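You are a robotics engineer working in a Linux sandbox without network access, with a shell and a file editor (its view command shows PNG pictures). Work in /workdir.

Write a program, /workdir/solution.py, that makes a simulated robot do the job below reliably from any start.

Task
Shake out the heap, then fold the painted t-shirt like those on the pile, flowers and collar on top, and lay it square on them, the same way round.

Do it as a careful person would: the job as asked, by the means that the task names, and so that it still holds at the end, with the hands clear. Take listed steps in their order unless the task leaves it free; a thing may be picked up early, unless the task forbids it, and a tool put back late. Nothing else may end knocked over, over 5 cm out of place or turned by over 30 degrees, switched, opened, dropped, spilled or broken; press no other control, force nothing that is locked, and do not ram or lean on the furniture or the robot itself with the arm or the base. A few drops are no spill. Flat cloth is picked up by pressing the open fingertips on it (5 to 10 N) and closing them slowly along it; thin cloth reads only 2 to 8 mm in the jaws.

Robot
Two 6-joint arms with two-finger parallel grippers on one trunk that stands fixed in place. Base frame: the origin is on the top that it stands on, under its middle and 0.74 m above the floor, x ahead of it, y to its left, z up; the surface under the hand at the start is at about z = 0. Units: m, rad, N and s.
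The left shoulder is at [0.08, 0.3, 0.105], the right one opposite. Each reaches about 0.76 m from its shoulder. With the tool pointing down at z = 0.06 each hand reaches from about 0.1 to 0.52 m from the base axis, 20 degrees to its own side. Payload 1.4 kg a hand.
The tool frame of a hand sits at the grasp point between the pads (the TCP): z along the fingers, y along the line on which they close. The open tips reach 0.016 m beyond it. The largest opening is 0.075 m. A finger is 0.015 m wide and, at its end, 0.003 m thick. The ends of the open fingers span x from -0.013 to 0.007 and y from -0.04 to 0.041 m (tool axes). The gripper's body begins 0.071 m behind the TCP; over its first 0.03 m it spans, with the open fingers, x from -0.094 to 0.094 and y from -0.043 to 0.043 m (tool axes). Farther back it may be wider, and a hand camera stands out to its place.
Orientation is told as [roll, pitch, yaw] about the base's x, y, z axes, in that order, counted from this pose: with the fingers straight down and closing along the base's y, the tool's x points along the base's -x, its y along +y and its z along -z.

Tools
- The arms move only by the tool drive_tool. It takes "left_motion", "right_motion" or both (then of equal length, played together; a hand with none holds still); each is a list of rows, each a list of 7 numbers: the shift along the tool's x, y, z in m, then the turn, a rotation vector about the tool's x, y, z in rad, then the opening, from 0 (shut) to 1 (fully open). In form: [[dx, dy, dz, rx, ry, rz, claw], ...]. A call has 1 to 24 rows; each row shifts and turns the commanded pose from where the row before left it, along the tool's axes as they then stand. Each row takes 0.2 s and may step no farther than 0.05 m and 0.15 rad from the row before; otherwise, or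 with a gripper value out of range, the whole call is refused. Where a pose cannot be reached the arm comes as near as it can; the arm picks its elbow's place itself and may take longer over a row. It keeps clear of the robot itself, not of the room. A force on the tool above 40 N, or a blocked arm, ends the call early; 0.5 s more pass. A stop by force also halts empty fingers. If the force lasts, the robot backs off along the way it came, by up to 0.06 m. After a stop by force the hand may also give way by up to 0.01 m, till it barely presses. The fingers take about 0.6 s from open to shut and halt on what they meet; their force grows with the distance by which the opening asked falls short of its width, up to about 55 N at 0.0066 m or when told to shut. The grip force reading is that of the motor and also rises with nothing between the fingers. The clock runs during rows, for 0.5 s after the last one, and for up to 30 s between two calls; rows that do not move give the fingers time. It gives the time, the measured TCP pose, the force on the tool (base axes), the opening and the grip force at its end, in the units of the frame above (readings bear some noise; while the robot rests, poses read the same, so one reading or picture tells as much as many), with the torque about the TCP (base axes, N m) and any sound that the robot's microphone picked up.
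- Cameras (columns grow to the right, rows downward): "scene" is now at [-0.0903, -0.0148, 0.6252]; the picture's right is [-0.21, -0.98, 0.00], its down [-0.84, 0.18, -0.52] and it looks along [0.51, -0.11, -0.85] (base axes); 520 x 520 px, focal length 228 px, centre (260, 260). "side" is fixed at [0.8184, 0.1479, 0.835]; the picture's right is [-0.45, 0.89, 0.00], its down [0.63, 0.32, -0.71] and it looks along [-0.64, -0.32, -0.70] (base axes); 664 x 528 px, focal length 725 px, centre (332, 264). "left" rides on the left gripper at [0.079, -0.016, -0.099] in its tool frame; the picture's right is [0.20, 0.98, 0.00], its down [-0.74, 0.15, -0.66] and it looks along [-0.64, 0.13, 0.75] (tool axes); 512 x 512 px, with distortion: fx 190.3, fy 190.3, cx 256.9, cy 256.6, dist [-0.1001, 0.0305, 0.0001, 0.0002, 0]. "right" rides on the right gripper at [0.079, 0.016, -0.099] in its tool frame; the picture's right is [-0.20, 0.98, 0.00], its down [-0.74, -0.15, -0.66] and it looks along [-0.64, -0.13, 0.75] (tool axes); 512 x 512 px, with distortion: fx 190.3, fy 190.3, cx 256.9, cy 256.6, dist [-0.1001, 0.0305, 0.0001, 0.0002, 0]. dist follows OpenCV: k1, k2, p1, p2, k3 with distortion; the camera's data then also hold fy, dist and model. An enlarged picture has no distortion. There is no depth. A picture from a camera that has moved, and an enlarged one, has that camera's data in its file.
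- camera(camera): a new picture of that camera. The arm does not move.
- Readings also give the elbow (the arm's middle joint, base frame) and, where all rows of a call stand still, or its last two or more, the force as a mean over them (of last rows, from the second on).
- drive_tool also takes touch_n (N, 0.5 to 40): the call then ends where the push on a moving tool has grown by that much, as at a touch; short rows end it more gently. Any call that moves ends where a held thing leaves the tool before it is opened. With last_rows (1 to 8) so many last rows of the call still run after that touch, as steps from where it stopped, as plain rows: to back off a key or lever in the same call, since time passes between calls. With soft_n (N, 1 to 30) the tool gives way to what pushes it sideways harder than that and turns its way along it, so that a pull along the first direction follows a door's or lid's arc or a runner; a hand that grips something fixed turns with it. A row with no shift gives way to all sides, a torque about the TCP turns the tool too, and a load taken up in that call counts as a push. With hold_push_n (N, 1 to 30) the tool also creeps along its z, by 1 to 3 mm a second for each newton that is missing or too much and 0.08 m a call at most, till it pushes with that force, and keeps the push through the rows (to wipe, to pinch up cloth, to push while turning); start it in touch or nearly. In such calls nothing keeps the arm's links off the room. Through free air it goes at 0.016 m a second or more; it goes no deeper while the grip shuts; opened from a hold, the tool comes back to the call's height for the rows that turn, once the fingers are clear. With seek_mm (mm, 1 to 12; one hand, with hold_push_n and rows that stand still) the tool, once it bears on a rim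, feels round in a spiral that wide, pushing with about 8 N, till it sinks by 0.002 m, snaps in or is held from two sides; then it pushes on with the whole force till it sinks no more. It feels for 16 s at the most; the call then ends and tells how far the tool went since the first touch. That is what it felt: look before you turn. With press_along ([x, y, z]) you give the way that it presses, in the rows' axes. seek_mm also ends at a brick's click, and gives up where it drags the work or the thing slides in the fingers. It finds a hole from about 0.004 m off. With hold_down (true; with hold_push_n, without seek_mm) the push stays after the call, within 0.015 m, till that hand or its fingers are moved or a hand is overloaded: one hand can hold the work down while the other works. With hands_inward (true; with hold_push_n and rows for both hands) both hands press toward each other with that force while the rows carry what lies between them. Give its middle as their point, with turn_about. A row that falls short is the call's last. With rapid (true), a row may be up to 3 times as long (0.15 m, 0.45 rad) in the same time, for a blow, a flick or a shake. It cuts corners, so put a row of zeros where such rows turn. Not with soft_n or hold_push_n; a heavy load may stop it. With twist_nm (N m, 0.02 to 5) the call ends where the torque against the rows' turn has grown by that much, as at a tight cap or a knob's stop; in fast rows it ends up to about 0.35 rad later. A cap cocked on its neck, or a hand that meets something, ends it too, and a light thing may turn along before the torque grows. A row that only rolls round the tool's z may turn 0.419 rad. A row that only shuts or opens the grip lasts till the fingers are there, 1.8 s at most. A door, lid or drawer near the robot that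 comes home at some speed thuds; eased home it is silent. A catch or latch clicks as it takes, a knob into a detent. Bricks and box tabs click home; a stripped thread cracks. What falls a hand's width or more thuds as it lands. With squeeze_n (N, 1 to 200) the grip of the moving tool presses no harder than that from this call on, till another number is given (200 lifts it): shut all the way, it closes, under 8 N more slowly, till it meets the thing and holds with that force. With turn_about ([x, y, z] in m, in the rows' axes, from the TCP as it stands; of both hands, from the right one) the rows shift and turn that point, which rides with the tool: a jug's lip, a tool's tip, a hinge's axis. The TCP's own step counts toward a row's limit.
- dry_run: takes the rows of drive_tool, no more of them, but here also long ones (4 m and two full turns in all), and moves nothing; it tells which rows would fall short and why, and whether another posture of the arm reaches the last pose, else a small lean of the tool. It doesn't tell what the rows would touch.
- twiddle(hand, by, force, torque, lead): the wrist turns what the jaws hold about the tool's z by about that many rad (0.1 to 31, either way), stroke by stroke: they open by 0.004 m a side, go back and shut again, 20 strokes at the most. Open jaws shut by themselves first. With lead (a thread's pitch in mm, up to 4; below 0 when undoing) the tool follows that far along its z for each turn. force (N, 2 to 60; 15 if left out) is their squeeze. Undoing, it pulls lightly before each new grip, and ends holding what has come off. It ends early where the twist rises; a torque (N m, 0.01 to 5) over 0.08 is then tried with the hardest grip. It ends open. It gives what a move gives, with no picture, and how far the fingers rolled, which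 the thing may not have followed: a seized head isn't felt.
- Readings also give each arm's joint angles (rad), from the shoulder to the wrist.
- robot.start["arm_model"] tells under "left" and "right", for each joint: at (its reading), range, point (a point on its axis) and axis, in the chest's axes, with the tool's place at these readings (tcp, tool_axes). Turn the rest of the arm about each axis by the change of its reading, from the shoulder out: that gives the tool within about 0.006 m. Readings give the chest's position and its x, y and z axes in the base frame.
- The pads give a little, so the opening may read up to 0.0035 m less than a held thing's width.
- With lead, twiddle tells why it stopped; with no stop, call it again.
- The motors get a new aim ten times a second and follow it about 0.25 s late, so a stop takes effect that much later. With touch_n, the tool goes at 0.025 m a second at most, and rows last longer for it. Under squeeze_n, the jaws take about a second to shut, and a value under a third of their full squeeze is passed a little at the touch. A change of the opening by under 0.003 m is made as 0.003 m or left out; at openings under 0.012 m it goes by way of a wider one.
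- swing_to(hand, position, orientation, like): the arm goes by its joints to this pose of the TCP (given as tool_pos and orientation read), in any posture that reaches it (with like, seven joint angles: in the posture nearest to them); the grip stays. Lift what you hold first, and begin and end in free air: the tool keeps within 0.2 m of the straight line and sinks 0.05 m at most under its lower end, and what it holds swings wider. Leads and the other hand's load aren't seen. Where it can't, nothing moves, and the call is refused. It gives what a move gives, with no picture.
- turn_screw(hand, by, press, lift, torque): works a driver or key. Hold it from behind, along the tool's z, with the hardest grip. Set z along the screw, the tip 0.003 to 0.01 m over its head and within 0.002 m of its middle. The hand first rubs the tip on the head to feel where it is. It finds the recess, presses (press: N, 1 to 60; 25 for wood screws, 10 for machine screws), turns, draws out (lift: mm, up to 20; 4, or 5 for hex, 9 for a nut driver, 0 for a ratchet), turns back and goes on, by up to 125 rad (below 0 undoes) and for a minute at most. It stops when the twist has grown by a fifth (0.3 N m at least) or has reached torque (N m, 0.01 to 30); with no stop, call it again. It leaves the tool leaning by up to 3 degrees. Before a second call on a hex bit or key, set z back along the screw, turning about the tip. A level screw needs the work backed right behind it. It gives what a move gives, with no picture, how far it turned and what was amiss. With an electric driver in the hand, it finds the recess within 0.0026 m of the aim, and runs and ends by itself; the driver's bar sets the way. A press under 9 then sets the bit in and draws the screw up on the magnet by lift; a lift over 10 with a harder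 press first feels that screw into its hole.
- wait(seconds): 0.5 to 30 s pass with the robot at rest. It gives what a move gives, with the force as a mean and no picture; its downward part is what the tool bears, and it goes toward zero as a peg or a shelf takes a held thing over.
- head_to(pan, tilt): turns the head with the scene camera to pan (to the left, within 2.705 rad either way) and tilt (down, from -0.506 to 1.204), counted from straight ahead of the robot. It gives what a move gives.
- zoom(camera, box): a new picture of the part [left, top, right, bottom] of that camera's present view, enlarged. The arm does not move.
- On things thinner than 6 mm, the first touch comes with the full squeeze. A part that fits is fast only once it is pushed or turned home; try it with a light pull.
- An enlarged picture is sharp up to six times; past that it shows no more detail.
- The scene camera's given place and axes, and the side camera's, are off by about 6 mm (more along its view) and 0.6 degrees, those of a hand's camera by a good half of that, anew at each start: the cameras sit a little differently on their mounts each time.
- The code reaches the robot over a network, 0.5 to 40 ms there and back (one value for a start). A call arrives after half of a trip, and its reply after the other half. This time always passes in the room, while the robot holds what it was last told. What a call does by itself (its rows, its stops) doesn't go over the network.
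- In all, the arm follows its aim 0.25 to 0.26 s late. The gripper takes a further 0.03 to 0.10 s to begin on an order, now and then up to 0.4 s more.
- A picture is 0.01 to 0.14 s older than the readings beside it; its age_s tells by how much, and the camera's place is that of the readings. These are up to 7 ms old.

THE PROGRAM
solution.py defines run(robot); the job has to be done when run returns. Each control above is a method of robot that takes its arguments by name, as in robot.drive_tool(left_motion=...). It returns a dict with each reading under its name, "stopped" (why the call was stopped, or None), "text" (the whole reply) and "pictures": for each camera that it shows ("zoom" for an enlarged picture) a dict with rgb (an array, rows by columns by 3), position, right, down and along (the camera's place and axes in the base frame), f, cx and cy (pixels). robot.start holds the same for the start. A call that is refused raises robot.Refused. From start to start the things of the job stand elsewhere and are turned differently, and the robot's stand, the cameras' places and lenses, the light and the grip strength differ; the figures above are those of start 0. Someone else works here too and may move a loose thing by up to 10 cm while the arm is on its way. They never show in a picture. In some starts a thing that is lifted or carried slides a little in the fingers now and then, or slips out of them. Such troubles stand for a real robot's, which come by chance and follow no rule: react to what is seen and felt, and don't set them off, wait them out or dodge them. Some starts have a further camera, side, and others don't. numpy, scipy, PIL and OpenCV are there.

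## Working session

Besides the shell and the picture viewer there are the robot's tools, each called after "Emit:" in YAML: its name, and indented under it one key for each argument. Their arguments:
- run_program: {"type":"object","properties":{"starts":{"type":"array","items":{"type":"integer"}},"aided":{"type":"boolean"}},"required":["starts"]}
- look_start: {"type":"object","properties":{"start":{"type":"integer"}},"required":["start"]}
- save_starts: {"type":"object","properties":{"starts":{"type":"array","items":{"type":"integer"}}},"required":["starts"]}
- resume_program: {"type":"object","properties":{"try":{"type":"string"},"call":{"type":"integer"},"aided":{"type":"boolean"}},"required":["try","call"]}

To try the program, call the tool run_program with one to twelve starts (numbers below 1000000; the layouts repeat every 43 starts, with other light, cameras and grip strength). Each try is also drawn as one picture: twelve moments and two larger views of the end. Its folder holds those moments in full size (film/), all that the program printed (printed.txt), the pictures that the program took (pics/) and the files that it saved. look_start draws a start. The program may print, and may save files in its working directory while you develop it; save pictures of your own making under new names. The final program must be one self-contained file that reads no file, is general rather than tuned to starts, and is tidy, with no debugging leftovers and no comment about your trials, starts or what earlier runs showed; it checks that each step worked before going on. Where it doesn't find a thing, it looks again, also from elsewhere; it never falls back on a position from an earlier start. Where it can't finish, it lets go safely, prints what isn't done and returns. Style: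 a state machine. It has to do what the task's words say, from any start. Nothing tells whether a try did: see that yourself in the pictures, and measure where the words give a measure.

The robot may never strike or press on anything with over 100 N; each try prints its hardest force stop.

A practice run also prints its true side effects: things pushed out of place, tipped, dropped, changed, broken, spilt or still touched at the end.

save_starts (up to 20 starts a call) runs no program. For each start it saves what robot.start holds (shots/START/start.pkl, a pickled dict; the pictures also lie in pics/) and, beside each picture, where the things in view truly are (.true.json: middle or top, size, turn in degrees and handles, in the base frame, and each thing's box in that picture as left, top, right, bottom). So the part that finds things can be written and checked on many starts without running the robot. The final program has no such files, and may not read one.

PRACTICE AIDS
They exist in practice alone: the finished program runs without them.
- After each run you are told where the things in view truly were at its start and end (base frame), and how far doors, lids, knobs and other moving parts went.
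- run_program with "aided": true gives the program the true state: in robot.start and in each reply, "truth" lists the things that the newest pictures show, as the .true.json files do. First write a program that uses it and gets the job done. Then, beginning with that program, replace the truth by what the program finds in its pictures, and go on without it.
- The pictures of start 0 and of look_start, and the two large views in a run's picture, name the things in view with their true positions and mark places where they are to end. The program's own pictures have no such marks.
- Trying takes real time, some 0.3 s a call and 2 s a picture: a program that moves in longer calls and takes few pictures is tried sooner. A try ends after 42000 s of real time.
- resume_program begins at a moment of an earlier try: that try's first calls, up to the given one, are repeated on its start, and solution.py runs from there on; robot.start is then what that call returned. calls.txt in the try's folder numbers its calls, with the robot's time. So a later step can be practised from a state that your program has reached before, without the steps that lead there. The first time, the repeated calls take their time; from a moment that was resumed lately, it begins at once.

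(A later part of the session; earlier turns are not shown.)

```bash
cd /workdir/dev && cat p4.py
```

```text
# ---------------------------------------------------------- handling cloth

Grip = namedtuple("Grip", "point axes")
Route = namedtuple("Route", "cost side poses heights ends_on_pile")


class Sight:
    """The shirt in one view: its cells, its outline, the part of that which is clear of hidden places, and its tips."""

    def __init__(self, view, mask, hidden):
        self.view, self.grid, self.mask, self.hidden = view, view.grid, mask, hidden
        self.middle = self.grid.xy[mask].mean(0)
        self.rim = self.grid.outline(mask)
        self.edge = self.rim[self.grid.sample(self.grid.depth(hidden), self.rim) < -0.005]
        disc = np.mgrid[-1:1.01:0.2, -1:1.01:0.2].reshape(2, -1).T
        disc = disc[norm(disc) < 1.01] * 0.04
        covered = self.grid.sample(mask, self.rim[:, None] + disc)
        share = ndimage.uniform_filter1d(covered.mean(1), 5, mode="wrap")
        peaks = np.flatnonzero((share == ndimage.minimum_filter1d(share, 25, mode="wrap")) & (share < 0.43))
        self.corners = []
        for i in peaks[np.argsort(share[peaks])]:
            if all(norm(self.rim[i] - corner[0]) > 0.015 for corner in self.corners):
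                self.corners.append((self.rim[i], unit(covered[i] @ disc), share[i]))


class Box:
    """The rectangle round a folded shirt: its frame, whose y points to the collar, its half sizes, and how well the shirt keeps to it."""

    def __init__(self, rim, collar):
        angle, low, high = self.bounds(rim, collar)
        self.frame, self.collar = Site(spun((low + high) / 2, angle), angle), across(heading(angle))
        self.width, self.length = (high - low) / 2
        self.fill = cv2.contourArea(rim.astype(np.float32)) / np.prod(high - low)
        self.bulge = np.abs(self.frame.own(rim)[:, 0]).max() - self.width

    @staticmethod
    def bounds(rim, collar):
        angle = bearing(collar) - np.pi / 2
        for _ in range(3):
            x, y = spun(rim, -angle).T
            levels = np.linspace(*np.percentile(y, [25, 80]), 12)
            middles = [(near.min() + near.max()) / 2 for near in (x[np.abs(y - level) < 0.006] for level in levels)]
            angle -= np.arctan(np.polyfit(levels, middles, 1)[0])
        return angle, *np.percentile(spun(rim, -angle), [4, 96], axis=0)

    def fits(self, shortest, longest):
        return 0.165 < 2 * self.width < 0.215 and shortest < 2 * self.length < longest and self.fill > 0.85 and self.bulge < 0.02


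class Packet(Box):
    """The rectangle round the shirt once it is folded in half, set by its fold, since the collar's end may lie loose."""

    @staticmethod
    def bounds(rim, collar):
        angle = bearing(collar) - np.pi / 2
        for reach in (0.05, 0.03, 0.02):
            x, y = spun(rim, -angle).T
            left, right = np.percentile(x[y < y.min() + 0.09], [12, 88])
            central = np.abs(x - (left + right) / 2) < 0.06
            fold = central & (y < np.percentile(y[central], 15) + reach)
            turned, angle = angle, angle + np.arctan(np.polyfit(x[fold], y[fold], 1)[0])
        return turned, np.array([left, np.median(y[fold])]), np.array([right, np.percentile(y, 96)])


class Site:
    """A place and direction on the table at which a move, told in its own frame, is made."""

    def __init__(self, origin, angle):
        self.origin, self.angle = origin, np.asarray(angle)

    def __call__(self, points):
        points = np.asarray(points, float)
        if self.angle.ndim:
            points = points[..., None, :]
        return at(self.origin + spun(points[..., :2], self.angle), points[..., 2])

    def own(self, points):
        return spun(points[..., :2] - self.origin, -self.angle)

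    def ways(self, ways):
        return {hand: self(way) for hand, way in ways.items()}


class Haul:
    """Ways for both hands to draw the folded shirt by its fold over the table and up onto the pile.

    A pose is the shirt's middle and its angle; side tells which side of it the left hand holds.
    """
    CORNERS = np.array([(x, y, 0) for x in (-0.09, 0.09) for y in (-0.115, 0.0, 0.105)])
    CLIMB = np.array([(0.28, 0.03), (0.26, 0.08), (0.21, 0.12), (0.13, 0.12), (0.032, 0.12), (0.011, 0.093), (0.0, 0.065)])
    STOPS = np.mgrid[0.15:0.66:0.035, -0.5:0.4:0.035, -np.pi:3.1:np.pi / 12].reshape(3, -1).T
    REGRIP = 4.0

    def __init__(self, bench):
        self.bench, pile = bench, bench.pile
        ahead = self.CLIMB[:, :1]
        slants = np.linspace(-0.8, 0.8, 17)
        middles = Site(pile.middle, pile.angle)(np.stack(np.broadcast_arrays(slants * (ahead - 0.05).clip(0), ahead, 0), -1))
        climbs = at(middles[..., :2], pile.angle)
        costs = np.minimum(*[self.strain(climbs[0], side) for side in (1, -1)]) + self.cramped(climbs[0]) + 3 * slants ** 2
        self.climb = climbs[:, costs.argmin()]

    @staticmethod
    def unwound(poses, side):
        """The poses with the angles that they are reached at without crossing the arms."""
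        return at(poses, side * np.pi / 2 + wrap(poses[..., 2] - side * np.pi / 2))

    @staticmethod
    def tips(hand, points):
        """Where fingertips must be to hold cloth at points: far out they point outward, and there their reach ends."""
        outward = points[..., :2] - BASE[hand]
        short = np.interp(norm(outward), [0.5, 0.72, 0.791, 0.991], [0.0, 0.014, 0.014, 0.214])
        return points - at(outward * (short / norm(outward))[..., None], 0)

    def strain(self, poses, side, z=0.04):
        """How hard it is for the arms to hold the shirt in poses."""
        site = Site(poses[:, :2], poses[:, 2])
        points = {hand: site([0.07 * side * SIDE[hand], -0.1, z]) for hand in HANDS}
        line = self.unwound(poses, side)[:, 2] - side * np.pi / 2
        crossed = sum((SIDE[hand] * (bearing(point[:, :2] - BASE[hand]) - line) - 1.35).clip(0) for hand, point in points.items())
        return 8 * crossed ** 2 + sum(self.bench.reach.cost(hand, self.tips(hand, point)) for hand, point in points.items())

    def cramped(self, poses):
        return self.bench.unfit(Site(poses[:, :2], poses[:, 2])(self.CORNERS)).sum(0)

    def costs(self, starts, ends, side):
        """How bad it is to go straight between poses; the shirt follows best forward, less well sideways and not backward."""
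        poses = np.linspace(*np.broadcast_arrays(self.unwound(starts, side), self.unwound(ends, side)), 6)
        steps = np.diff(poses, axis=0)
        aside, back = np.moveaxis(spun(steps[..., :2], -poses[1:, :, 2] + steps[..., 2] / 2), -1, 0)
        sliding = 2 * np.abs(aside - 0.06 * steps[..., 2]) + 0.5 * np.abs(back) + 30 * back.clip(0) + 0.6 * np.abs(steps[..., 2])
        later = poses[1:].reshape(-1, 3)
        return sliding.sum(0) + 0.5 * (self.strain(later, side) + self.cramped(later)).reshape(5, -1).max(0)

    def onward(self, poses, side):
        """How bad it is to go straight from poses to the pile and up on it."""
        return self.costs(poses, self.climb[0], side) + 0.5 * self.strain(self.climb[3:], side, 0.12).max()

    def trouble(self, poses):
        return np.minimum(self.onward(poses, 1), self.onward(poses, -1)).clip(None, 2 * self.REGRIP)

    def routes(self, pose, pinching):
        """Routes from a pose, the best first, given each side's cost to pinch."""
        firsts = {side: 0.4 * pinching[side] + self.costs(pose, self.STOPS, side) for side in (1, -1)}
        seconds = {side: self.onward(self.STOPS, side) for side in (1, -1)}
        regrip = {side: self.REGRIP + self.strain(self.STOPS, side, 0.0) for side in (1, -1)}
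        options = [(side, side == then, firsts[side] + seconds[then] + (side != then) * regrip[then]) for side in (1, -1) for then in (1, -1)]
        for _ in range(9):
            side, onto, costs = min(options, key=lambda option: option[2].min())
            stop, cost = self.STOPS[costs.argmin()], costs.min()
            print('  route', side, onto, stop, round(costs.min(), 1))
            costs += 2 * (norm((self.STOPS - stop) * [1, 1, 0.15]) < 0.08) + 0.7
            marks = self.unwound(np.array([pose, stop, self.climb[0]][:2 + onto]), side)
            poses = np.vstack([np.linspace(here, there, 2 + int(norm((there - here) * [1, 1, 0.2]) / 0.11))[1:] for here, there in zip(marks, marks[1:])])
            climb = self.unwound(self.climb, side)[1:][:99 * onto]
            heights = np.r_[0.025, self.heights(marks[0], poses), self.CLIMB[1:1 + len(climb), 1]]
            yield Route(cost, side, np.vstack([marks[0], poses, climb]), heights, onto)

    def heights(self, start, poses):
        """How high the fingertips go in poses: low, but over the pile's edge where they come near it."""
        between = np.linspace(np.vstack([start, poses[:-1]]), poses, 5).reshape(-1, 3)
        gaps = self.bench.pile.distance(Site(between[:, :2], between[:, 2])([[0.07, -0.1, 0], [-0.07, -0.1, 0]])).reshape(-1, len(poses)).min(0)
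        return np.where(np.minimum(gaps, np.r_[gaps[1:], 1]) < 0.025, 0.075, 0.025)


class Bench:
    """The robot at its table: what it sees, and the moves that it makes with cloth."""
    PRESS = 7.0
    # The way of a fold: its share and height as parts of the whole shift, then a share of the last stroke and a rise.
    ARCH = np.array([(0, 0, 0, 0), (0.1, 0.16, 0, 0), (0.3, 0.33, 0, 0), (0.5, 0.32, 0, 0), (0.7, 0.18, 0, 0), (0.87, 0.06, 0, 0),
                     (1, 0, 0, 0), (1, 0, 0.6, 0.002), (1, 0, 1, 0.05)])

    def __init__(self, robot):
        self.eye = Eye(robot)
        self.room, self.grid = self.eye.room, self.eye.GRID
        self.arms = Arms(robot, self.eye)
        self.reach = Reach(self.room)
        self.pile = self.gauge = None
        self.holding = set()

    def look(self):
        view = self.eye.view()
        self.pile.follow(view)
        table = self.room.inside(self.grid.xy) > -0.15
        hidden = self.pile.mask(self.grid)
        parts = blobs(morph(view.cloth & table & ~hidden, cv2.MORPH_OPEN, 2), 1500)
        if not parts:
            raise Setback("the shirt is not to be seen")
        return Sight(view, parts[0], hidden)

    def grips(self, *choices, slack=1.1):
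        """Poses to pinch in and their cost, the best first; a choice gives each hand a point and a way of closing."""
        found = []
        for spots in choices:
            options = {hand: (self.arms.aim(hand)[0][None], self.arms.aim(hand)[1][None], np.zeros(1), np.ones(1)) for hand in HANDS}
            for hand, (point, closing) in spots.items():
                axes, costs = self.arms.pinch_options(hand, point, closing, slack)
                costs += 100 * (self.room.inside(point) < 0.02) + 100 * (self.pile.distance(point) < 0.025 and point[2] < self.pile.HEIGHT)
                options[hand] = np.array([point, point + 0.04 * UP]), axes, costs, axes[:, :2, 1] @ closing > 0
            left, right = options["left"], options["right"]
            gaps = apart((left[0][:, None, None], left[1][:, None]), (right[0][:, None, None], right[1])).min(0)
            costs = left[2][:, None] + right[2] + 1200 * (0.026 - gaps).clip(0) + 12 * (0.05 - gaps).clip(0)
            flips = 2 * left[3][:, None] + right[3]
            for flip in np.unique(flips):
                best = np.unravel_index(np.where(flips == flip, costs, np.inf).argmin(), costs.shape)
                found.append(({hand: Grip(spots[hand][0], options[hand][1][i]) for hand, i in zip(HANDS, best) if hand in spots}, costs[best]))
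        return sorted(found, key=lambda each: each[1])

    @staticmethod
    def either_way(*spots):
        return [dict(zip(HANDS, order)) for order in (spots, spots[::-1])]

    def best_course(self, choices, course):
        """Of the ways to pinch, the one that best allows the course to follow: the cost, the grips and the course's goals."""
        plans = []
        for grips, cost in choices:
            if cost < min(choices[0][1] + 5, 14):
                goals, more = self.arms.attitudes(*course(grips))
                lifted = leg(**{hand: (grip.point + 0.025 * UP, grip.axes, None) for hand, grip in grips.items()})
                fault = self.arms.plan([lifted, *through(goals)], 1)[2]
                plans += [(cost + 0.25 * more + 300 * fault, grips, goals)] * int(fault < 0.014)
                print('  course', round(cost, 1), round(more, 1), round(fault, 3), [attitude(h, *grips[h][:2]).round(1).tolist() for h in HANDS])
        if not plans:
            raise Setback("the hands have no room for the next move")
        return min(plans, key=lambda plan: plan[0])

    def rough_costs(self, spots, slack):
        """Roughly what it costs to pinch with both hands, for many pairs of points and ways of closing."""
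        (left, costs), (right, more) = (self.arms.pinch_options(hand, *spots[hand], slack, True) for hand in HANDS)
        gaps = apart((spots["left"][0][:, None, None], left[:, :, None]), (spots["right"][0][:, None, None], right[:, None]))
        return (costs[:, :, None] + more[:, None] + 600 * (0.03 - gaps).clip(0)).min((1, 2))

    def pinch(self, grips, opening=0.04):
        """Press the open fingertips on the cloth, close them slowly along it and lift a little."""
        arms = self.arms
        arms.travel(**{hand: (point + 0.055 * UP, axes, opening) for hand, (point, axes) in grips.items()})
        aims = {hand: (point + at(point - arms.pose(hand)[0], 0), axes) for hand, (point, axes) in grips.items()}

        def above(height):
            return {hand: (point + height * UP, axes, None) for hand, (point, axes) in aims.items()}

        def pressed(share, jaw=None):
            return {hand: (*arms.pressing(hand, *aim, share * self.PRESS), jaw) for hand, aim in aims.items()}

        self.holding |= set(grips)
        arms.press(leg(0.02, **above(0.006)), leg(rows=3, **pressed(0.9)))
        try:
            arms.press(leg(rows=7, **pressed(1.15, 0.0)), leg(rows=2, **pressed(1.0)))
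        except Setback:
            arms.press(leg(rows=3, **pressed(1.0, 0.0)))
        arms.press(leg(0.02, **above(0.025)))
        self.check_hold()

    def check_hold(self):
        if any(self.arms.width(hand) < 0.001 for hand in self.holding):
            raise Setback("a hand holds no cloth")

    def release(self, *hands, rise=0.06):
        """Let go, and draw the fingers back and up."""
        def each(back, slant=0, jaw=None):
            aims = {hand: self.arms.aim(hand) for hand in hands}
            return {hand: (point + 0.003 * UP + back * unit(0.6 * UP - slant * axes[:, 2]), None, jaw) for hand, (point, axes) in aims.items()}

        self.arms.move_best([leg(rows=4, **each(0, jaw=0.03)), leg(0.03, **each(share * rise, slant))]
                            for share, slant in ((1, 1), (1, 0), (0.5, 1), (0.5, 0), (0, 0)))
        self.holding -= set(hands)

    def unfit(self, xy):
        """How bad a place on the table is for cloth to lie."""
        xy = xy[..., :2]
        feet = np.minimum(np.minimum(norm(xy - BASE["left"]), norm(xy - BASE["right"])), norm(xy)) - 0.06
        walls = self.room.from_walls(xy)
        room = np.array([self.pile.distance(xy) - 0.01, feet, self.room.inside(xy), walls - 0.03, xy[..., 0] - 0.04])
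        return (30 * (-room).clip(0) + 2 * (0.04 - room).clip(0, 0.04)).sum(0)

    def sites(self, ways, cloth, angles, later, trouble):
        """Sites at which the hands can follow their ways, the cloth finds room and later points are in reach."""
        x, y, angle = (a.ravel() for a in np.meshgrid(np.arange(0.12, 0.56, 0.015), np.arange(-0.33, 0.34, 0.015), angles))
        origin, costs = np.c_[x, y], 0.5 * np.hypot(x - 0.3, y)

        def reaching(site, points):
            return sum(np.min([self.reach.cost(hand, site(each)) for hand in HANDS if key != OTHER[hand]], 0).max(0)
                       for key, each in points.items())

        def cramped(site):
            spots = [site(point) for each in later.values() for point in each]
            return sum(150 * (0.04 - np.minimum(self.pile.distance(spot), self.room.inside(spot) + 0.01)).clip(0) for spot in spots)

        def crowded(site):
            points = {hand: site(ways[hand]) if hand in ways else self.arms.aim(hand)[0] for hand in HANDS}
            return 50 * crowding(*[(point, self.holding_axes(hand, point)) for hand, point in points.items()]).max(0)

        for term, keep in ((lambda site: reaching(site, {hand: way[[0, -1]] for hand, way in ways.items()}), 12000),
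                           (lambda site: reaching(site, ways) + 2.5 * reaching(site, later) + cramped(site) + self.unfit(site(cloth)).sum(0), 1200),
                           (trouble, 400), (crowded, 400)):
            costs = costs + term(Site(origin, angle))
            best = np.argsort(costs)[:keep]
            origin, angle, costs = origin[best], angle[best], costs[best]
        penalties = np.zeros(len(costs))
        for _ in range(10):
            best = (costs + penalties).argmin()
            yield Site(origin[best], angle[best]), costs[best]
            penalties += 0.5 * (norm(origin - origin[best]) + 0.2 * np.abs(angle - angle[best]) < 0.035)

    def site(self, ways, cloth, angles, later, trouble=lambda site: 0):
        """The best of the sites whose ways the arms can really take, and its cost."""
        tried = []
        for site, cost in self.sites(ways, np.array(cloth), np.radians(angles), later, trouble):
            extra = 200 * self.arms.plan(self.along(site.ways(ways)), 1)[2]
            tried.append((site, cost + extra))
            if extra < 0.3:
                break
        return min(tried, key=lambda each: each[1])

    @staticmethod
    def holding_axes(hand, point):
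        """Axes for hanging cloth, the fingers pointing the more outward the higher and farther they are."""
        tilt = np.minimum(2.4 * point[..., 2] + 3 * (norm(point[..., :2] - BASE[hand]) - 0.48).clip(0), 1.3)
        return tool_axes(hand, point, tilt[..., None] * [1, 0, 0])

    def along(self, ways, step=0.06):
        """Legs that take held cloth through each hand's points."""
        return [leg(step, **{hand: (point, self.holding_axes(hand, point), None) for hand, point in zip(ways, points)})
                for points in zip(*ways.values())]

    def hoist(self, ways):
        """Lift held cloth to the first points of the ways, straight or else by going up them backward."""
        heres = {hand: self.arms.aim(hand)[0] for hand in ways}
        last = len(next(iter(ways.values()))) - 1
        routes = []
        for join in dict.fromkeys((last // 2, 1, 0, last)):
            for rise in (0.12, 0.04):
                first = {hand: (at(here + 0.15 * (ways[hand][join] - here), here[2] + rise), None, None) for hand, here in heres.items()}
                routes.append([leg(0.07, **first), *self.along({hand: way[join::-1] for hand, way in ways.items()}, 0.07)])
        self.arms.move_best(routes)
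        self.check_hold()

    def shake(self, way, times):
        """Jerk the hanging cloth to and fro along a way."""
        aims = {hand: self.arms.aim(hand) for hand in self.holding}
        back, rest = ({hand: (*each, None) for hand, each in goals.items()} for goals in (aims, dict.fromkeys(aims, (None, None))))
        jerks = [{hand: (point + size * unit(way - drop * UP), axes, None) for hand, (point, axes) in aims.items()}
                 for size, drop in ((0.1, 0.2), (0.07, 0.5), (0.05, 1.0))]
        self.arms.move_best(through([jerk, back, rest], 0.14) * times for jerk in jerks)
        self.check_hold()

    def onto(self, poses, ways):
        """The ways, with a start put before them on which the hands swing round from their poses and rise where there is room."""
        left, right = (np.array([poses[hand][0], ways[hand][0]]) for hand in HANDS)
        angles = wrap(bearing(left - right) - np.pi / 2) + np.pi / 2
        shares, options = np.array([0.0, 0.25, 0.6]), []
        angle, span = (np.interp(shares, [0, 1], ends) for ends in (angles, norm(left - right)))
        for power, early, out in np.mgrid[0.8:2.1:0.6, 0:0.31:0.3, 0:0.11:0.05].reshape(3, -1).T:
            middle = (left + right)[0] / 2 + np.outer(shares + early * (shares > 0), np.diff(left + right, axis=0) / 2) + np.outer(shares > 0, [out, 0, 0])
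            start = {hand: at(middle[:, :2] + SIDE[hand] * span[:, None] / 2 * heading(angle), np.interp(shares ** power, [0, 1], ends[:, 2]))
                     for hand, ends in zip(HANDS, (left, right))}
            options.append((sum(self.reach.cost(hand, start[hand][1:] + nudge).sum() for hand in HANDS for nudge in ([0, 0, 0], [-0.03, 0, 0.02]))
                            + 0.1 * power + 0.2 * early + out, start))
        start = min(options, key=lambda option: option[0])[1]
        return {hand: np.vstack([start[hand], ways[hand]]) for hand in HANDS}

    def slung(self, poses, holds, ways):
        """The course from poses onto two ways and along them, with the cloth between the hands untwisted.

        A hold is the axes in which a hand has pinched, with the direction in which the cloth runs from there to the other hand.
        """
        ways = self.onto(poses, ways)
        edges = ways["left"] - ways["right"]
        edges /= norm(edges)[:, None]
        wishes = {}
        for hand, (axes, run) in holds.items():
            fingers = Rotation.from_rotvec(-np.minimum(2.4 * ways[hand][:, 2:], 1.2) * edges).apply(-UP)
            held, hung = (np.stack([edge, down, np.cross(edge, down)], -1) for edge, down in ((at(run, 0), -UP), (-SIDE[hand] * edges, fingers)))
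            wishes[hand] = np.concatenate([poses[hand][1][None], (hung @ held.T @ axes)[1:]])
        return ways, wishes

    @staticmethod
    def widened(goals, by):
        """The goals with the hands farther apart."""
        return [{hand: (point + by / 2 * unit(point - each[OTHER[hand]][0]), *rest) for hand, (point, *rest) in each.items()} for each in goals]

    def tauten(self, goal, most, step):
        """Draw the hands apart from a goal till the cloth between them is taut; gives how much farther than the goal's that is."""
        span, extra = norm(goal["left"][0] - goal["right"][0]), 0.0
        while True:
            self.arms.move(*through(self.widened([goal], extra), 0.05))
            self.check_hold()
            held_back = span + extra - norm(self.arms.pose("left")[0] - self.arms.pose("right")[0])
            if held_back > 0.014 or span + extra >= most:
                return extra - 2 * max(held_back - 0.018, 0)
            extra = min(extra + step, most - span + 1e-6)

    @staticmethod
    def anchor(grip, way):
        """The point by which a grip holds the cloth that lies a certain way from it, once the fingers have gathered the rest."""
        return grip.point + at(way * (0.02 * abs(grip.axes[:2, 1] @ way) + 0.007 * abs(across(grip.axes[:2, 1]) @ way)), 0)

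    def fold(self, choices, target, stroke, opening=0.04):
        """Pinch the cloth, carry the held points over and gently down to their targets, and stroke them open in letting go."""
        shares, heights, strokes, rises = self.ARCH.T[..., None]
        onward = unit(sum(target(grip.point) - grip.point for grip in choices[0][0].values())[:2])
        leaning = Rotation.from_rotvec(0.8 * shares * at(across(onward), 0)).as_matrix()

        def course(grips):
            shifts = {hand: target(self.anchor(grip, onward)) - grip.point for hand, grip in grips.items()}
            return ({hand: grips[hand].point + shares * shift + stroke * strokes * at(onward, 0) + (0.02 + heights * norm(shift) + rises) * UP
                     for hand, shift in shifts.items()}, {hand: leaning @ grip.axes for hand, grip in grips.items()})

        _, grips, goals = self.best_course(choices, course)
        self.pinch(grips, opening)
        self.arms.move(*through(goals[:-3]))
        self.arms.move_true(through(goals[-3:-2]))
        self.check_hold()
        self.arms.move_true([leg(rows=3, **{hand: (point, axes, 0.03) for hand, (point, axes, _) in goals[-3].items()}), *through(goals[-2:], 0.02)])
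        self.holding = set()

    def put_down(self):
        """Lower whatever the hands hold toward the middle of the table and let it go."""
        arms = self.arms
        heres = {hand: arms.aim(hand)[0] for hand in self.holding}
        try:
            if any(here[2] > 0.12 and arms.width(hand) > 0.001 for hand, here in heres.items()):
                spots = {hand: np.array([0.28, 0.12 * SIDE[hand] * (len(heres) - 1), 0.1]) for hand in heres}
                arms.move_best([self.along({hand: [at(here + share * (spots[hand] - here), 0.1), spots[hand]]
                                            for hand, here in heres.items()}) for share in (0.9, 0.5, 0.0)])
        finally:
            if heres:
                self.release(*heres, rise=0.04)
```

```bash
cd /workdir/dev && cat p3.py
```

```text
# ------------------------------------------------------------------ motion

def leg(step=0.048, rows=1, curved=False, **goals):
    """A stretch of way, straight or curved round the arm's foot.

    Each hand's goal is (point, axes, jaw), with None for no change.
    """
    return step, rows, curved, goals


def through(goals, step=0.035):
    return [leg(step, **each) for each in goals]


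class Arms:
    """Both arms, commanded by where their fingertips are to be."""

    def __init__(self, robot, eye):
        self.robot, self.room = robot, eye.room
        self.reply = robot.start
        self.error = {hand: np.zeros(9) for hand in HANDS}
        self.sent = {hand: self.reading(hand) for hand in HANDS}
        self.wish = {hand: self.sent[hand][1] for hand in HANDS}
        self.jaw = {hand: OPENING for hand in HANDS}
        self.rests, self.balks = {}, 0
        self.dice = np.random.default_rng(0)

    def find_rest(self, hand, eye, cloth):
        """A pose in which the arm hides the least of the table, and none of these points, from the scene camera."""
        swing, radius, z = np.mgrid[-1.3:0.65:0.1, 0.22:0.58:0.04, 0.1:0.17:0.06].reshape(3, -1)
        points = at(BASE[hand] + radius[:, None] * heading(-SIDE[hand] * swing), z)
        axes = tool_axes(hand, points, np.outer(2 * z + 3 * (radius - 0.38).clip(0), [1, 0, 0]))
        balls = forward(hand, inverse(hand, points, axes))[2]
        table = at(np.mgrid[0.1:0.72:0.04, -0.4:0.45:0.04].reshape(2, -1).T, 0)
        table = table[self.room.inside(table) > 0]
        hidden = [(eye.uncovered(table, each, BALLS) < 0.02).mean() + 2 * (eye.uncovered(cloth, each, BALLS) < 0.04).mean() for each in balls]
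        costs = (hidden + 10 * self.room.fault(hand, points, axes) + 2 * (0.035 - self.room.clearance(balls)).clip(0)
                 + 0.03 * norm(points - self.sent[hand][0]))
        self.rests[hand] = points[costs.argmin()], axes[costs.argmin()]

    def reading(self, hand):
        roll, pitch, yaw = self.reply[hand + "_orientation"]
        axes = turn(2, yaw) @ turn(1, pitch) @ turn(0, roll) @ DOWN
        return np.array(self.reply[hand + "_tool_pos"]) + axes @ TIP, axes

    @staticmethod
    def corrected(hand, pose, error):
        """The true pose behind a reading, given offsets of the joints and a shift."""
        tip, axes, _ = forward(hand, inverse(hand, *pose) + error[:6])
        return tip + error[6:], axes

    def uncorrected(self, hand, point, axes):
        error = self.error[hand]
        return forward(hand, inverse(hand, point - error[6:], axes) - error[:6])[:2]

    def pose(self, hand):
        return self.corrected(hand, self.reading(hand), self.error[hand])

    def aim(self, hand):
        return self.corrected(hand, self.sent[hand], self.error[hand])

    def balls(self, hand):
        return forward(hand, inverse(hand, *self.pose(hand)))[2]

    def width(self, hand):
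        return self.reply[hand + "_grip_width"]

    def trace(self, legs):
        """Each hand's way in small steps of point, attitude and jaw; its last wish for axes; where the legs end."""
        ways = {}
        for hand in HANDS:
            point, axes = self.aim(hand)
            ways[hand] = [np.r_[point, attitude(hand, point, axes), self.jaw[hand]]]
        wishes, marks = dict(self.wish), [0]
        for _, _, curved, goals in legs:
            ends = {hand: way[-1].copy() for hand, way in ways.items()}
            for hand, (point, wish, jaw) in goals.items():
                end = ends[hand]
                end[:3], end[6] = end[:3] if point is None else point, end[6] if jaw is None else jaw
                if point is not None or wish is not None:
                    wishes[hand] = wishes[hand] if wish is None else wish
                    angles = attitude(hand, end[:3], wishes[hand])
                    if wish is None:
                        angles[2] = end[5] + wrap(angles[2] - end[5])
                    end[3:6] = self.room.lean(hand, end[:3], angles)[0]
            count = 1 + int(max(max(norm((ends[hand] - way[-1])[:3]) / 0.02, norm((ends[hand] - way[-1])[3:6]) / 0.12)
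                                for hand, way in ways.items()))
            for hand, way in ways.items():
                steps = np.linspace(way[-1], ends[hand], count + 1)
                if curved:
                    outward = steps[[0, -1], :2] - BASE[hand]
                    swing, radius = np.linspace(*np.c_[bearing(outward), norm(outward)], count + 1).T
                    steps[:, :2] = BASE[hand] + radius[:, None] * heading(swing)
                way.extend(steps[1:])
            marks.append(marks[-1] + count)
        return {hand: np.array(way) for hand, way in ways.items()}, wishes, marks

    def plan(self, legs, unchecked=0):
        """The poses of each moving hand row by row, the last wishes for axes, and the worst fault on the way."""
        ways, wishes, marks = self.trace(legs)
        moving = [hand for hand in HANDS if any(hand in each[-1] for each in legs)]
        for hand in moving:
            ways[hand][:, 3:6] = self.room.lean_along(hand, ways[hand][:, :3], ways[hand][:, 3:6])
        poses = {hand: (way[:, :3], tool_axes(hand, way[:, :3], way[:, 3:6])) for hand, way in ways.items()}
        faults = [self.room.fault(hand, *poses[hand]) for hand in moving] + [crowding(poses["left"], poses["right"])]
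        shifts = np.max([norm(np.diff(points, axis=0)) for points, _ in poses.values()], 0)
        turns = np.max([Rotation.from_matrix(axes[:-1].swapaxes(1, 2) @ axes[1:]).magnitude() for _, axes in poses.values()], 0)
        grace = (1.3 - np.r_[0, np.cumsum(shifts)] / 0.2).clip(0, 1)
        fault = max((each - each[0] * grace)[marks[unchecked]:].max() for each in faults)
        stations, careful = [], 0.6 * ndimage.minimum_filter1d(apart(poses["left"], poses["right"]), 7)[1:].clip(0.04)
        for (step, count, _, _), first, last in zip(legs, marks, marks[1:]):
            steps = np.minimum(step, careful + 2 * (careful - 0.04).clip(0))
            times = np.maximum(np.maximum(shifts / steps, turns / np.where(steps > 0.05, 0.3, 0.14))[first:last], 1e-6)
            times = np.r_[0, np.cumsum(times)]
            count = max(count, int(np.ceil(times[-1] - 0.03)))
            stations += list(np.interp(np.linspace(0, times[-1], count + 1)[1:], times, np.arange(first, last + 1)))
        rows = {hand: np.array([np.interp(stations, np.arange(len(column)), column) for column in ways[hand].T]).T for hand in moving}
        return ({hand: [(row[:3], tool_axes(hand, row[:3], row[3:6]), row[6]) for row in rows[hand]] for hand in moving},
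                wishes, fault)

    def rows(self, ways, most_shift, most_turn):
        """Relative rows for drive_tool; a step that is too long is cut up."""
        rows = {hand: [] for hand in ways}
        last = {hand: (self.sent[hand][0] - self.sent[hand][1] @ TIP, self.sent[hand][1]) for hand in ways}
        for poses in zip(*ways.values()):
            goals = {hand: (point - axes @ TIP, axes, jaw) for hand, (point, axes, jaw) in zip(ways, poses)}
            parts = int(max(max(norm(goals[hand][0] - last[hand][0]) / most_shift,
                                norm(rotvec(last[hand][1], goals[hand][1])) / most_turn) for hand in ways)) + 1
            for hand, (point, axes, jaw) in goals.items():
                shift, spin = (point - last[hand][0]) / parts, rotvec(last[hand][1], axes) / parts
                frame = last[hand][1]
                for _ in range(parts):
                    rows[hand].append([float(v) for v in (*(frame.T @ shift), *spin, np.clip(jaw / OPENING, 0, 1))])
                    frame = frame @ Rotation.from_rotvec(spin).as_matrix()
                last[hand] = point, axes
        return rows

    def move(self, *legs):
        self.move_best([legs])

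    def press(self, *legs):
        """Play legs whose goals lie beyond what the hands touch."""
        self.play(*self.plan(legs)[:2], False)

    def move_best(self, routes):
        legs, ways, wishes = self.choose(routes)
        self.play(ways, wishes, any(each[0] > 0.05 for each in legs))

    def choose(self, routes):
        """The first clear one of the routes, else the best if it is nearly clear, with its plan."""
        plans = []
        for legs in routes:
            plans.append((legs, *self.plan(legs)))
            if plans[-1][3] < 0.004:
                break
        *best, fault = min(plans, key=lambda plan: plan[3])
        if fault > 0.014:
            raise Setback("the arms have no clear way")
        return best

    def move_true(self, legs):
        """Play legs with the hands' lag made up for, if there is room for that."""
        self.move_best([self.made_up(legs), legs])

    def play(self, ways, wishes, rapid):
        ways = {hand: [(*self.uncorrected(hand, point, axes), jaw) for point, axes, jaw in way]
                for hand, way in ways.items()}
        rows = self.rows(ways, *((0.149, 0.449) if rapid else (0.0499, 0.149)))
        self.wish = wishes
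        options = {"rapid": True} if rapid else {}
        for first in range(0, max(map(len, rows.values())), 24):
            part = {hand + "_motion": rows[hand][first:first + 24] for hand in rows}
            self.reply = self.robot.drive_tool(**part, **options)
            stopped = self.reply["stopped"]
            trouble = stopped or ("hand out of reach" in self.reply["text"] and "a hand fell short")
            if trouble:
                for hand in ways:
                    self.jaw[hand] = part[hand + "_motion"][-1][6] * OPENING
                    self.settle(hand, not stopped)
                raise Setback(trouble)
        for hand, way in ways.items():
            self.sent[hand], self.jaw[hand] = way[-1][:2], way[-1][2]

    def settle(self, hand, anew):
        """Take the measured pose for the commanded one, as it is after a stop or else once it is sent anew."""
        self.sent[hand] = self.reading(hand)
        if anew:
            with suppress(self.robot.Refused):
                self.reply = self.robot.swing_to(hand=hand, position=self.reply[hand + "_tool_pos"], like=self.reply[hand + "_joint angles"],
                                                 orientation=self.reply[hand + "_orientation"])

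    @staticmethod
    def pressing(hand, point, axes, force):
        """The pose to send a hand to, so that its soft joints press straight down at a point with a force."""
        q = inverse(hand, point, axes)
        levers = (forward(hand, q[..., None, :] + 0.01 * np.eye(6))[0] - forward(hand, q[..., None, :])[0])[..., 2] / 0.01
        tip, axes, _ = forward(hand, q - force * levers / STIFFNESS)
        return tip - 0.004 * UP, axes

    def pinch_options(self, hand, point, closing, slack, rough=False):
        """The best axes for level fingertips that close near a direction, and their costs."""
        yaw, tilt = np.radians(np.mgrid[-180:180:20, -39:40:13] if rough else np.mgrid[-180:180:10, -48:49:6]).reshape(2, -1)
        point, closing = point[..., None, :], closing[..., None, :]
        axes = turn(2, bearing(closing) - np.pi / 2 + yaw) @ turn(1, tilt) @ DOWN
        faults = self.room.fault(hand, point, axes) * (1 + rough)
        if not rough:
            faults += self.room.fault(hand, *self.pressing(hand, point, axes, 8.0)) + self.room.fault(hand, point + 0.055 * UP, axes)
        roll = attitude(hand, point, axes)[..., 2]
        costs = 1000 * faults + (np.sin(yaw) / slack) ** 4 + 2 * tilt ** 2 + 12 * tilt ** 4 + 0.1 * roll ** 2 + 100 * (np.abs(roll) > 1.85)
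        best = np.argsort(costs)[..., :12 if rough else 90]
        return np.take_along_axis(axes, best[..., None, None], -3), np.take_along_axis(costs, best, -1)

    def attitudes(self, ways, wishes):
        """Goals that take both hands on from their first poses, turned as nearly as room allows to the wished axes; their cost."""
        grid = np.mgrid[-0.6:1.81:0.15, -0.9:0.91:0.3, -1.8:1.81:0.45].reshape(3, -1).T
        stages = []
        for i in range(len(ways["left"])):
            options, edge = [], unit(ways["left"][i] - ways["right"][i])
            for hand in HANDS:
                point, wish = ways[hand][i], wishes[hand][i]
                angles = np.vstack([attitude(hand, point, wish), grid])
                axes = tool_axes(hand, point, angles)
                balls = forward(hand, inverse(hand, point, axes))[2]
                costs = 300 * self.room.fault(hand, point, axes) + 2 * (1 - axes @ (edge @ wish) @ edge) + 0.7 * (1 - axes[:, :, 2] @ wish[:, 2])
                best = np.argsort(costs)[:150] if stages else [0]
                options.append((angles[best], costs[best], balls[best, 4:]))
            angles, costs, balls = zip(*options)
            gaps = cdist(balls[0].reshape(-1, 3), balls[1].reshape(-1, 3)).reshape(balls[0].shape[:2] * 2) - BERTHS[4:, None, None] - BERTHS[4:]
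            total = costs[0][:, None] + costs[1] + 400 * (0.03 - gaps.min((1, 3))).clip(0)
            changes = [cdist(now, before, "sqeuclidean") for now, before in zip(angles, stages[-1][0] if stages else angles)]
            if stages:
                total += (((stages[-1][1] + changes[0][..., None]).min(1))[:, None] + changes[1]).min(2)
            stages.append((angles, total, changes))
        chosen, ahead = [], 0
        for angles, total, changes in reversed(stages):
            picks = np.unravel_index((total + ahead).argmin(), total.shape)
            ahead = changes[0][picks[0]][:, None] + changes[1][picks[1]]
            chosen.insert(0, [each[pick] for each, pick in zip(angles, picks)])
        return self.polished(ways, wishes, np.array(chosen))

    def polished(self, ways, wishes, rough):
        """Goals with rough attitudes bettered, so that the arms keep clear between the marks too; their cost."""
        marks = np.arange(len(rough))
        blend = (1 - np.abs(np.arange(0.25, marks[-1] + 0.1, 0.25)[:, None] - marks)).clip(0)
        edges = ways["left"] - ways["right"]
        edges = (edges / norm(edges)[:, None])[..., None]

        def misfits(free):
            angles = np.concatenate([np.broadcast_to(rough[:1], (len(free), 1, 2, 3)), free.reshape(len(free), -1, 2, 3)], 1)
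            parts, poses = [np.diff(angles, axis=1), 10 * (np.abs(angles[..., 1:]) - [1.25, 1.88]).clip(0)], []
            for i, hand in enumerate(HANDS):
                points = blend @ ways[hand]
                poses.append((points, tool_axes(hand, points, blend @ angles[:, :, i])))
                astray = tool_axes(hand, ways[hand], angles[:, :, i]) - wishes[hand]
                parts += [150 * self.room.fault(hand, *poses[-1]), astray @ wishes[hand].swapaxes(1, 2) @ edges, 0.6 * astray[..., 2]]
            parts.append(200 * (0.03 - apart(*poses)).clip(0))
            return np.hstack([part.reshape(len(free), -1) for part in parts])

        def slopes(free):
            values = misfits(free + 0.01 * np.eye(len(free) + 1, len(free), -1))
            return (values[1:] - values[0]).T / 0.01

        fit = least_squares(lambda free: misfits(free[None])[0], rough[1:].ravel() + 0.003, slopes, max_nfev=25, ftol=1e-3)
        return [{hand: (ways[hand][i], tool_axes(hand, ways[hand][i], angles), None) for hand, angles in zip(HANDS, pair)}
                for i, pair in enumerate(fit.x.reshape(-1, 2, 3), 1)], 2 * fit.cost

    def made_up(self, legs):
        """The legs with their goals shifted by as much as the hands now trail together, and as each sags."""
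        lags = {hand: np.clip(self.aim(hand)[0] - self.pose(hand)[0], -0.02, [0.02, 0.02, 0.03]) for hand in legs[0][-1]}
        trailing = np.mean(list(lags.values()), 0)
        return [(*pace, {hand: (point + at(trailing, lags[hand][2]), *rest) for hand, (point, *rest) in goals.items()}) for *pace, goals in legs]

    def detour(self, goals):
        """Legs by which the hands get round each other and the room, if growing random trees from both ends finds any."""
        poses = [{hand: self.aim(hand) for hand in HANDS}, {hand: goals.get(hand, self.aim(hand))[:2] for hand in HANDS}]
        ends = np.array([[np.r_[point, self.room.lean(hand, point, attitude(hand, point, axes))[0]]
                          for hand, (point, axes) in each.items()] for each in poses])
        scale, moving = np.array([1.0, 1.0, 1.0, 0.2, 0.2, 0.12]), np.array([[hand in goals] for hand in HANDS])

        def faults(states):
            pair = [(each[:, :3], tool_axes(hand, each[:, :3], each[:, 3:])) for hand, each in zip(HANDS, states.swapaxes(0, 1))]
            floor = (ends[:, None, :, 2] + 0.4 * (norm(states[..., :2] - ends[:, None, :, :2]) - 0.03).clip(0)).min(0).clip(None, 0.07)
            return sum(map(self.room.fault, HANDS, *zip(*pair))) + crowding(*pair) + (floor - states[..., 2]).clip(0).sum(-1)

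        def advance(here, there):
            states = np.linspace(here, there, 2 + int(norm((there - here) * scale).max() / 0.015))
            grace = (1.3 - norm((states - ends[:, None]) * scale).max(-1) / 0.15).clip(0, 1)
            good = np.argmax(np.r_[faults(states) > 0.002 + end_faults @ grace, True])
            return states[good - 1 if good == len(states) else max(good - 2, 0)]

        def grow(tree, target):
            path = min(tree, key=lambda path: np.square((path[-1] - target) * scale).sum())
            tree.append([*path, advance(path[-1], target)])
            return tree[-1][-1]

        end_faults, trees, dice = faults(ends), [[[end]] for end in ends], self.dice
        for count in range(500):
            target = ends[0] + dice.uniform(-0.3, 1.3, (2, 1)).clip(0, 1) * (ends[1] - ends[0])
            target += moving * dice.uniform(0, 0.14, (2, 1)) * dice.normal(size=(2, 6)) / scale
            reached = grow(trees[count % 2], target)
            if np.allclose(grow(trees[1 - count % 2], reached), reached):
                path = trees[0][-1] + trees[1][-1][-2::-1]
                while len(path) > 1:
                    path = next((path[i:] for i in range(len(path) - 1, 1, -1) if np.allclose(advance(path[0], path[i]), path[i])), path[1:])
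                    yield leg(0.06, **{hand: (state[:3], tool_axes(hand, state[:3], state[3:]), goals[hand][2])
                                       for hand, state in zip(HANDS, path[0]) if hand in goals})
                return

    def travel(self, **goals):
        """Go through free air to goals, from above where there is room; a way that the robot has balked at is tried last."""
        ends = [point for hand in goals for point in (goals[hand][0], self.aim(hand)[0])]
        height = 0.12 if self.room.pile and self.room.pile.distance(ends).min() < 0.02 else 0.09
        lifts = {hand: (at(self.aim(hand)[0], height), None, None) for hand in goals if self.aim(hand)[0][2] < height - 0.02}
        overs = {hand: (at(point, max(height, point[2])), *rest) for hand, (point, *rest) in goals.items()}
        downs = {hand: goal for hand, goal in goals.items() if goal[0][2] < height}

        def route(turns):
            if not turns:
                return list(self.detour(goals))
            swings = [leg(0.08, curved=True, **{hand: overs[hand] for hand in hands if hand in overs}) for hands in turns]
            return [each for each in (leg(0.07, **lifts), *swings, leg(0.03, **downs)) if each[-1]]

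        orders = [[HANDS], [HANDS[:1], HANDS[1:]], [HANDS[1:], HANDS[:1]]][:2 * len(goals) - 1] + [None] * 2
        first, self.balks = self.balks % len(orders), self.balks + 1
        self.move_best(filter(None, map(route, orders[first:] + orders[:first])))
        self.balks = 0

    def park(self, *hands):
        """Take hands out of the scene camera's view of the table; where no way is found, the robot is left to find one."""
        goals = {hand: (*self.rests[hand], None) for hand in hands or HANDS if norm(self.aim(hand)[0] - self.rests[hand][0]) > 0.04}
        for hand in goals if self.balks >= 3 else ():
            with suppress(self.robot.Refused):
                self.reply = self.robot.swing_to(hand=hand, position=(goals[hand][0] + 0.04 * UP).tolist(),
                                                 orientation=Rotation.from_matrix(goals[hand][1] @ DOWN).as_euler("xyz").tolist())
                self.sent[hand] = self.reading(hand)
        if goals:
            self.travel(**goals)


def calibrate(arms, eye):
    """Show the fingertips over free spots of the table, touch them, and fit the arms' and the camera's errors."""
    grid, room = eye.GRID, eye.room
    sights, touches = [], []
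    for hand in HANDS:
        options = []
        for xy in np.mgrid[0.16:0.6:0.035, -0.3:0.31:0.035].reshape(2, -1).T:
            point = at(xy, 0.04)
            angles, fault = room.lean(hand, point, np.zeros(3))
            if fault > 0 or abs(angles[0]) > 0.5 or room.inside(xy) < 0.05:
                continue
            axes = tool_axes(hand, point, angles + np.outer([-0.9, -0.45, 0, 0.45, 0.9], UP))
            poses = {hand: (point, axes), OTHER[hand]: arms.aim(OTHER[hand])}
            faults = room.fault(hand, point, axes) + room.fault(hand, at(xy, 0), axes) + crowding(poses["left"], poses["right"])
            margins = [min(eye.uncovered(point, balls[:-2], BALLS[:-2] + 0.012), eye.uncovered(point, arms.balls(OTHER[hand]), BALLS))
                       for balls in forward(hand, inverse(hand, point, axes))[2]] - 100 * faults
            if margins.max() > 0.02:
                options.append((point, axes[margins.argmax()]))
        tried, wanted = [], len(sights) + 6
        while len(sights) < wanted and len(tried) < 9:
            free = -grid.depth(eye.view().cloth)
            options = [(point, axes) for point, axes in options if grid.sample(free, point) > 0.05]
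            if not options:
                break
            apart = [min([norm(point - t) for t in tried], default=-norm(point - [0.3, 0, 0])) for point, _ in options]
            point, axes = options.pop(int(np.argmax(apart)))
            tried.append(point)
            try:
                arms.travel(**{hand: (point, axes, 0.0)})
                pose = arms.reading(hand)
                picture = eye.close_up([pose[0] + 0.07 * at(heading(k * np.pi / 2), 0) for k in range(4)])
                pixel = find_fingertip(picture, pose[0], pose[1][:, 2])
                if pixel is not None:
                    sights.append((hand, pose, picture, pixel))
                arms.press(leg(0.008, **{hand: (*arms.pressing(hand, at(point, -0.004), axes, 4.0), None)}))
                touches.append((hand, arms.reading(hand)))
            except Setback:
                continue
        arms.park(hand)
    fit_errors(arms, eye, sights, touches)


def fit_errors(arms, eye, sights, touches):
    spread = np.array([0.01] * 3 + [0.006] * 3 + ([0.015, 0.015, 0.02, 0.04, 0.04, 0.03] + [0.003] * 3) * 2)

    def misfit(x):
        errors = dict(zip(HANDS, x[6:].reshape(2, 9)))
        gaps = [Arms.corrected(hand, pose, errors[hand])[0][2] for hand, pose in touches]
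        for hand, pose, picture, pixel in sights:
            point, _ = Arms.corrected(hand, pose, errors[hand])
            gaps += list((project(picture, point, x[:6]) - pixel) * norm(point - picture["position"]) / picture["f"])
        return np.array(gaps) / 0.002

    def soft(x):
        gaps = misfit(x * spread)
        return np.r_[gaps / (1 + (gaps / 2.5) ** 2) ** 0.35, x]

    x = least_squares(soft, np.zeros(24), max_nfev=12).x * spread
    eye.error = x[:6]
    arms.error = dict(zip(HANDS, x[6:].reshape(2, 9)))
```

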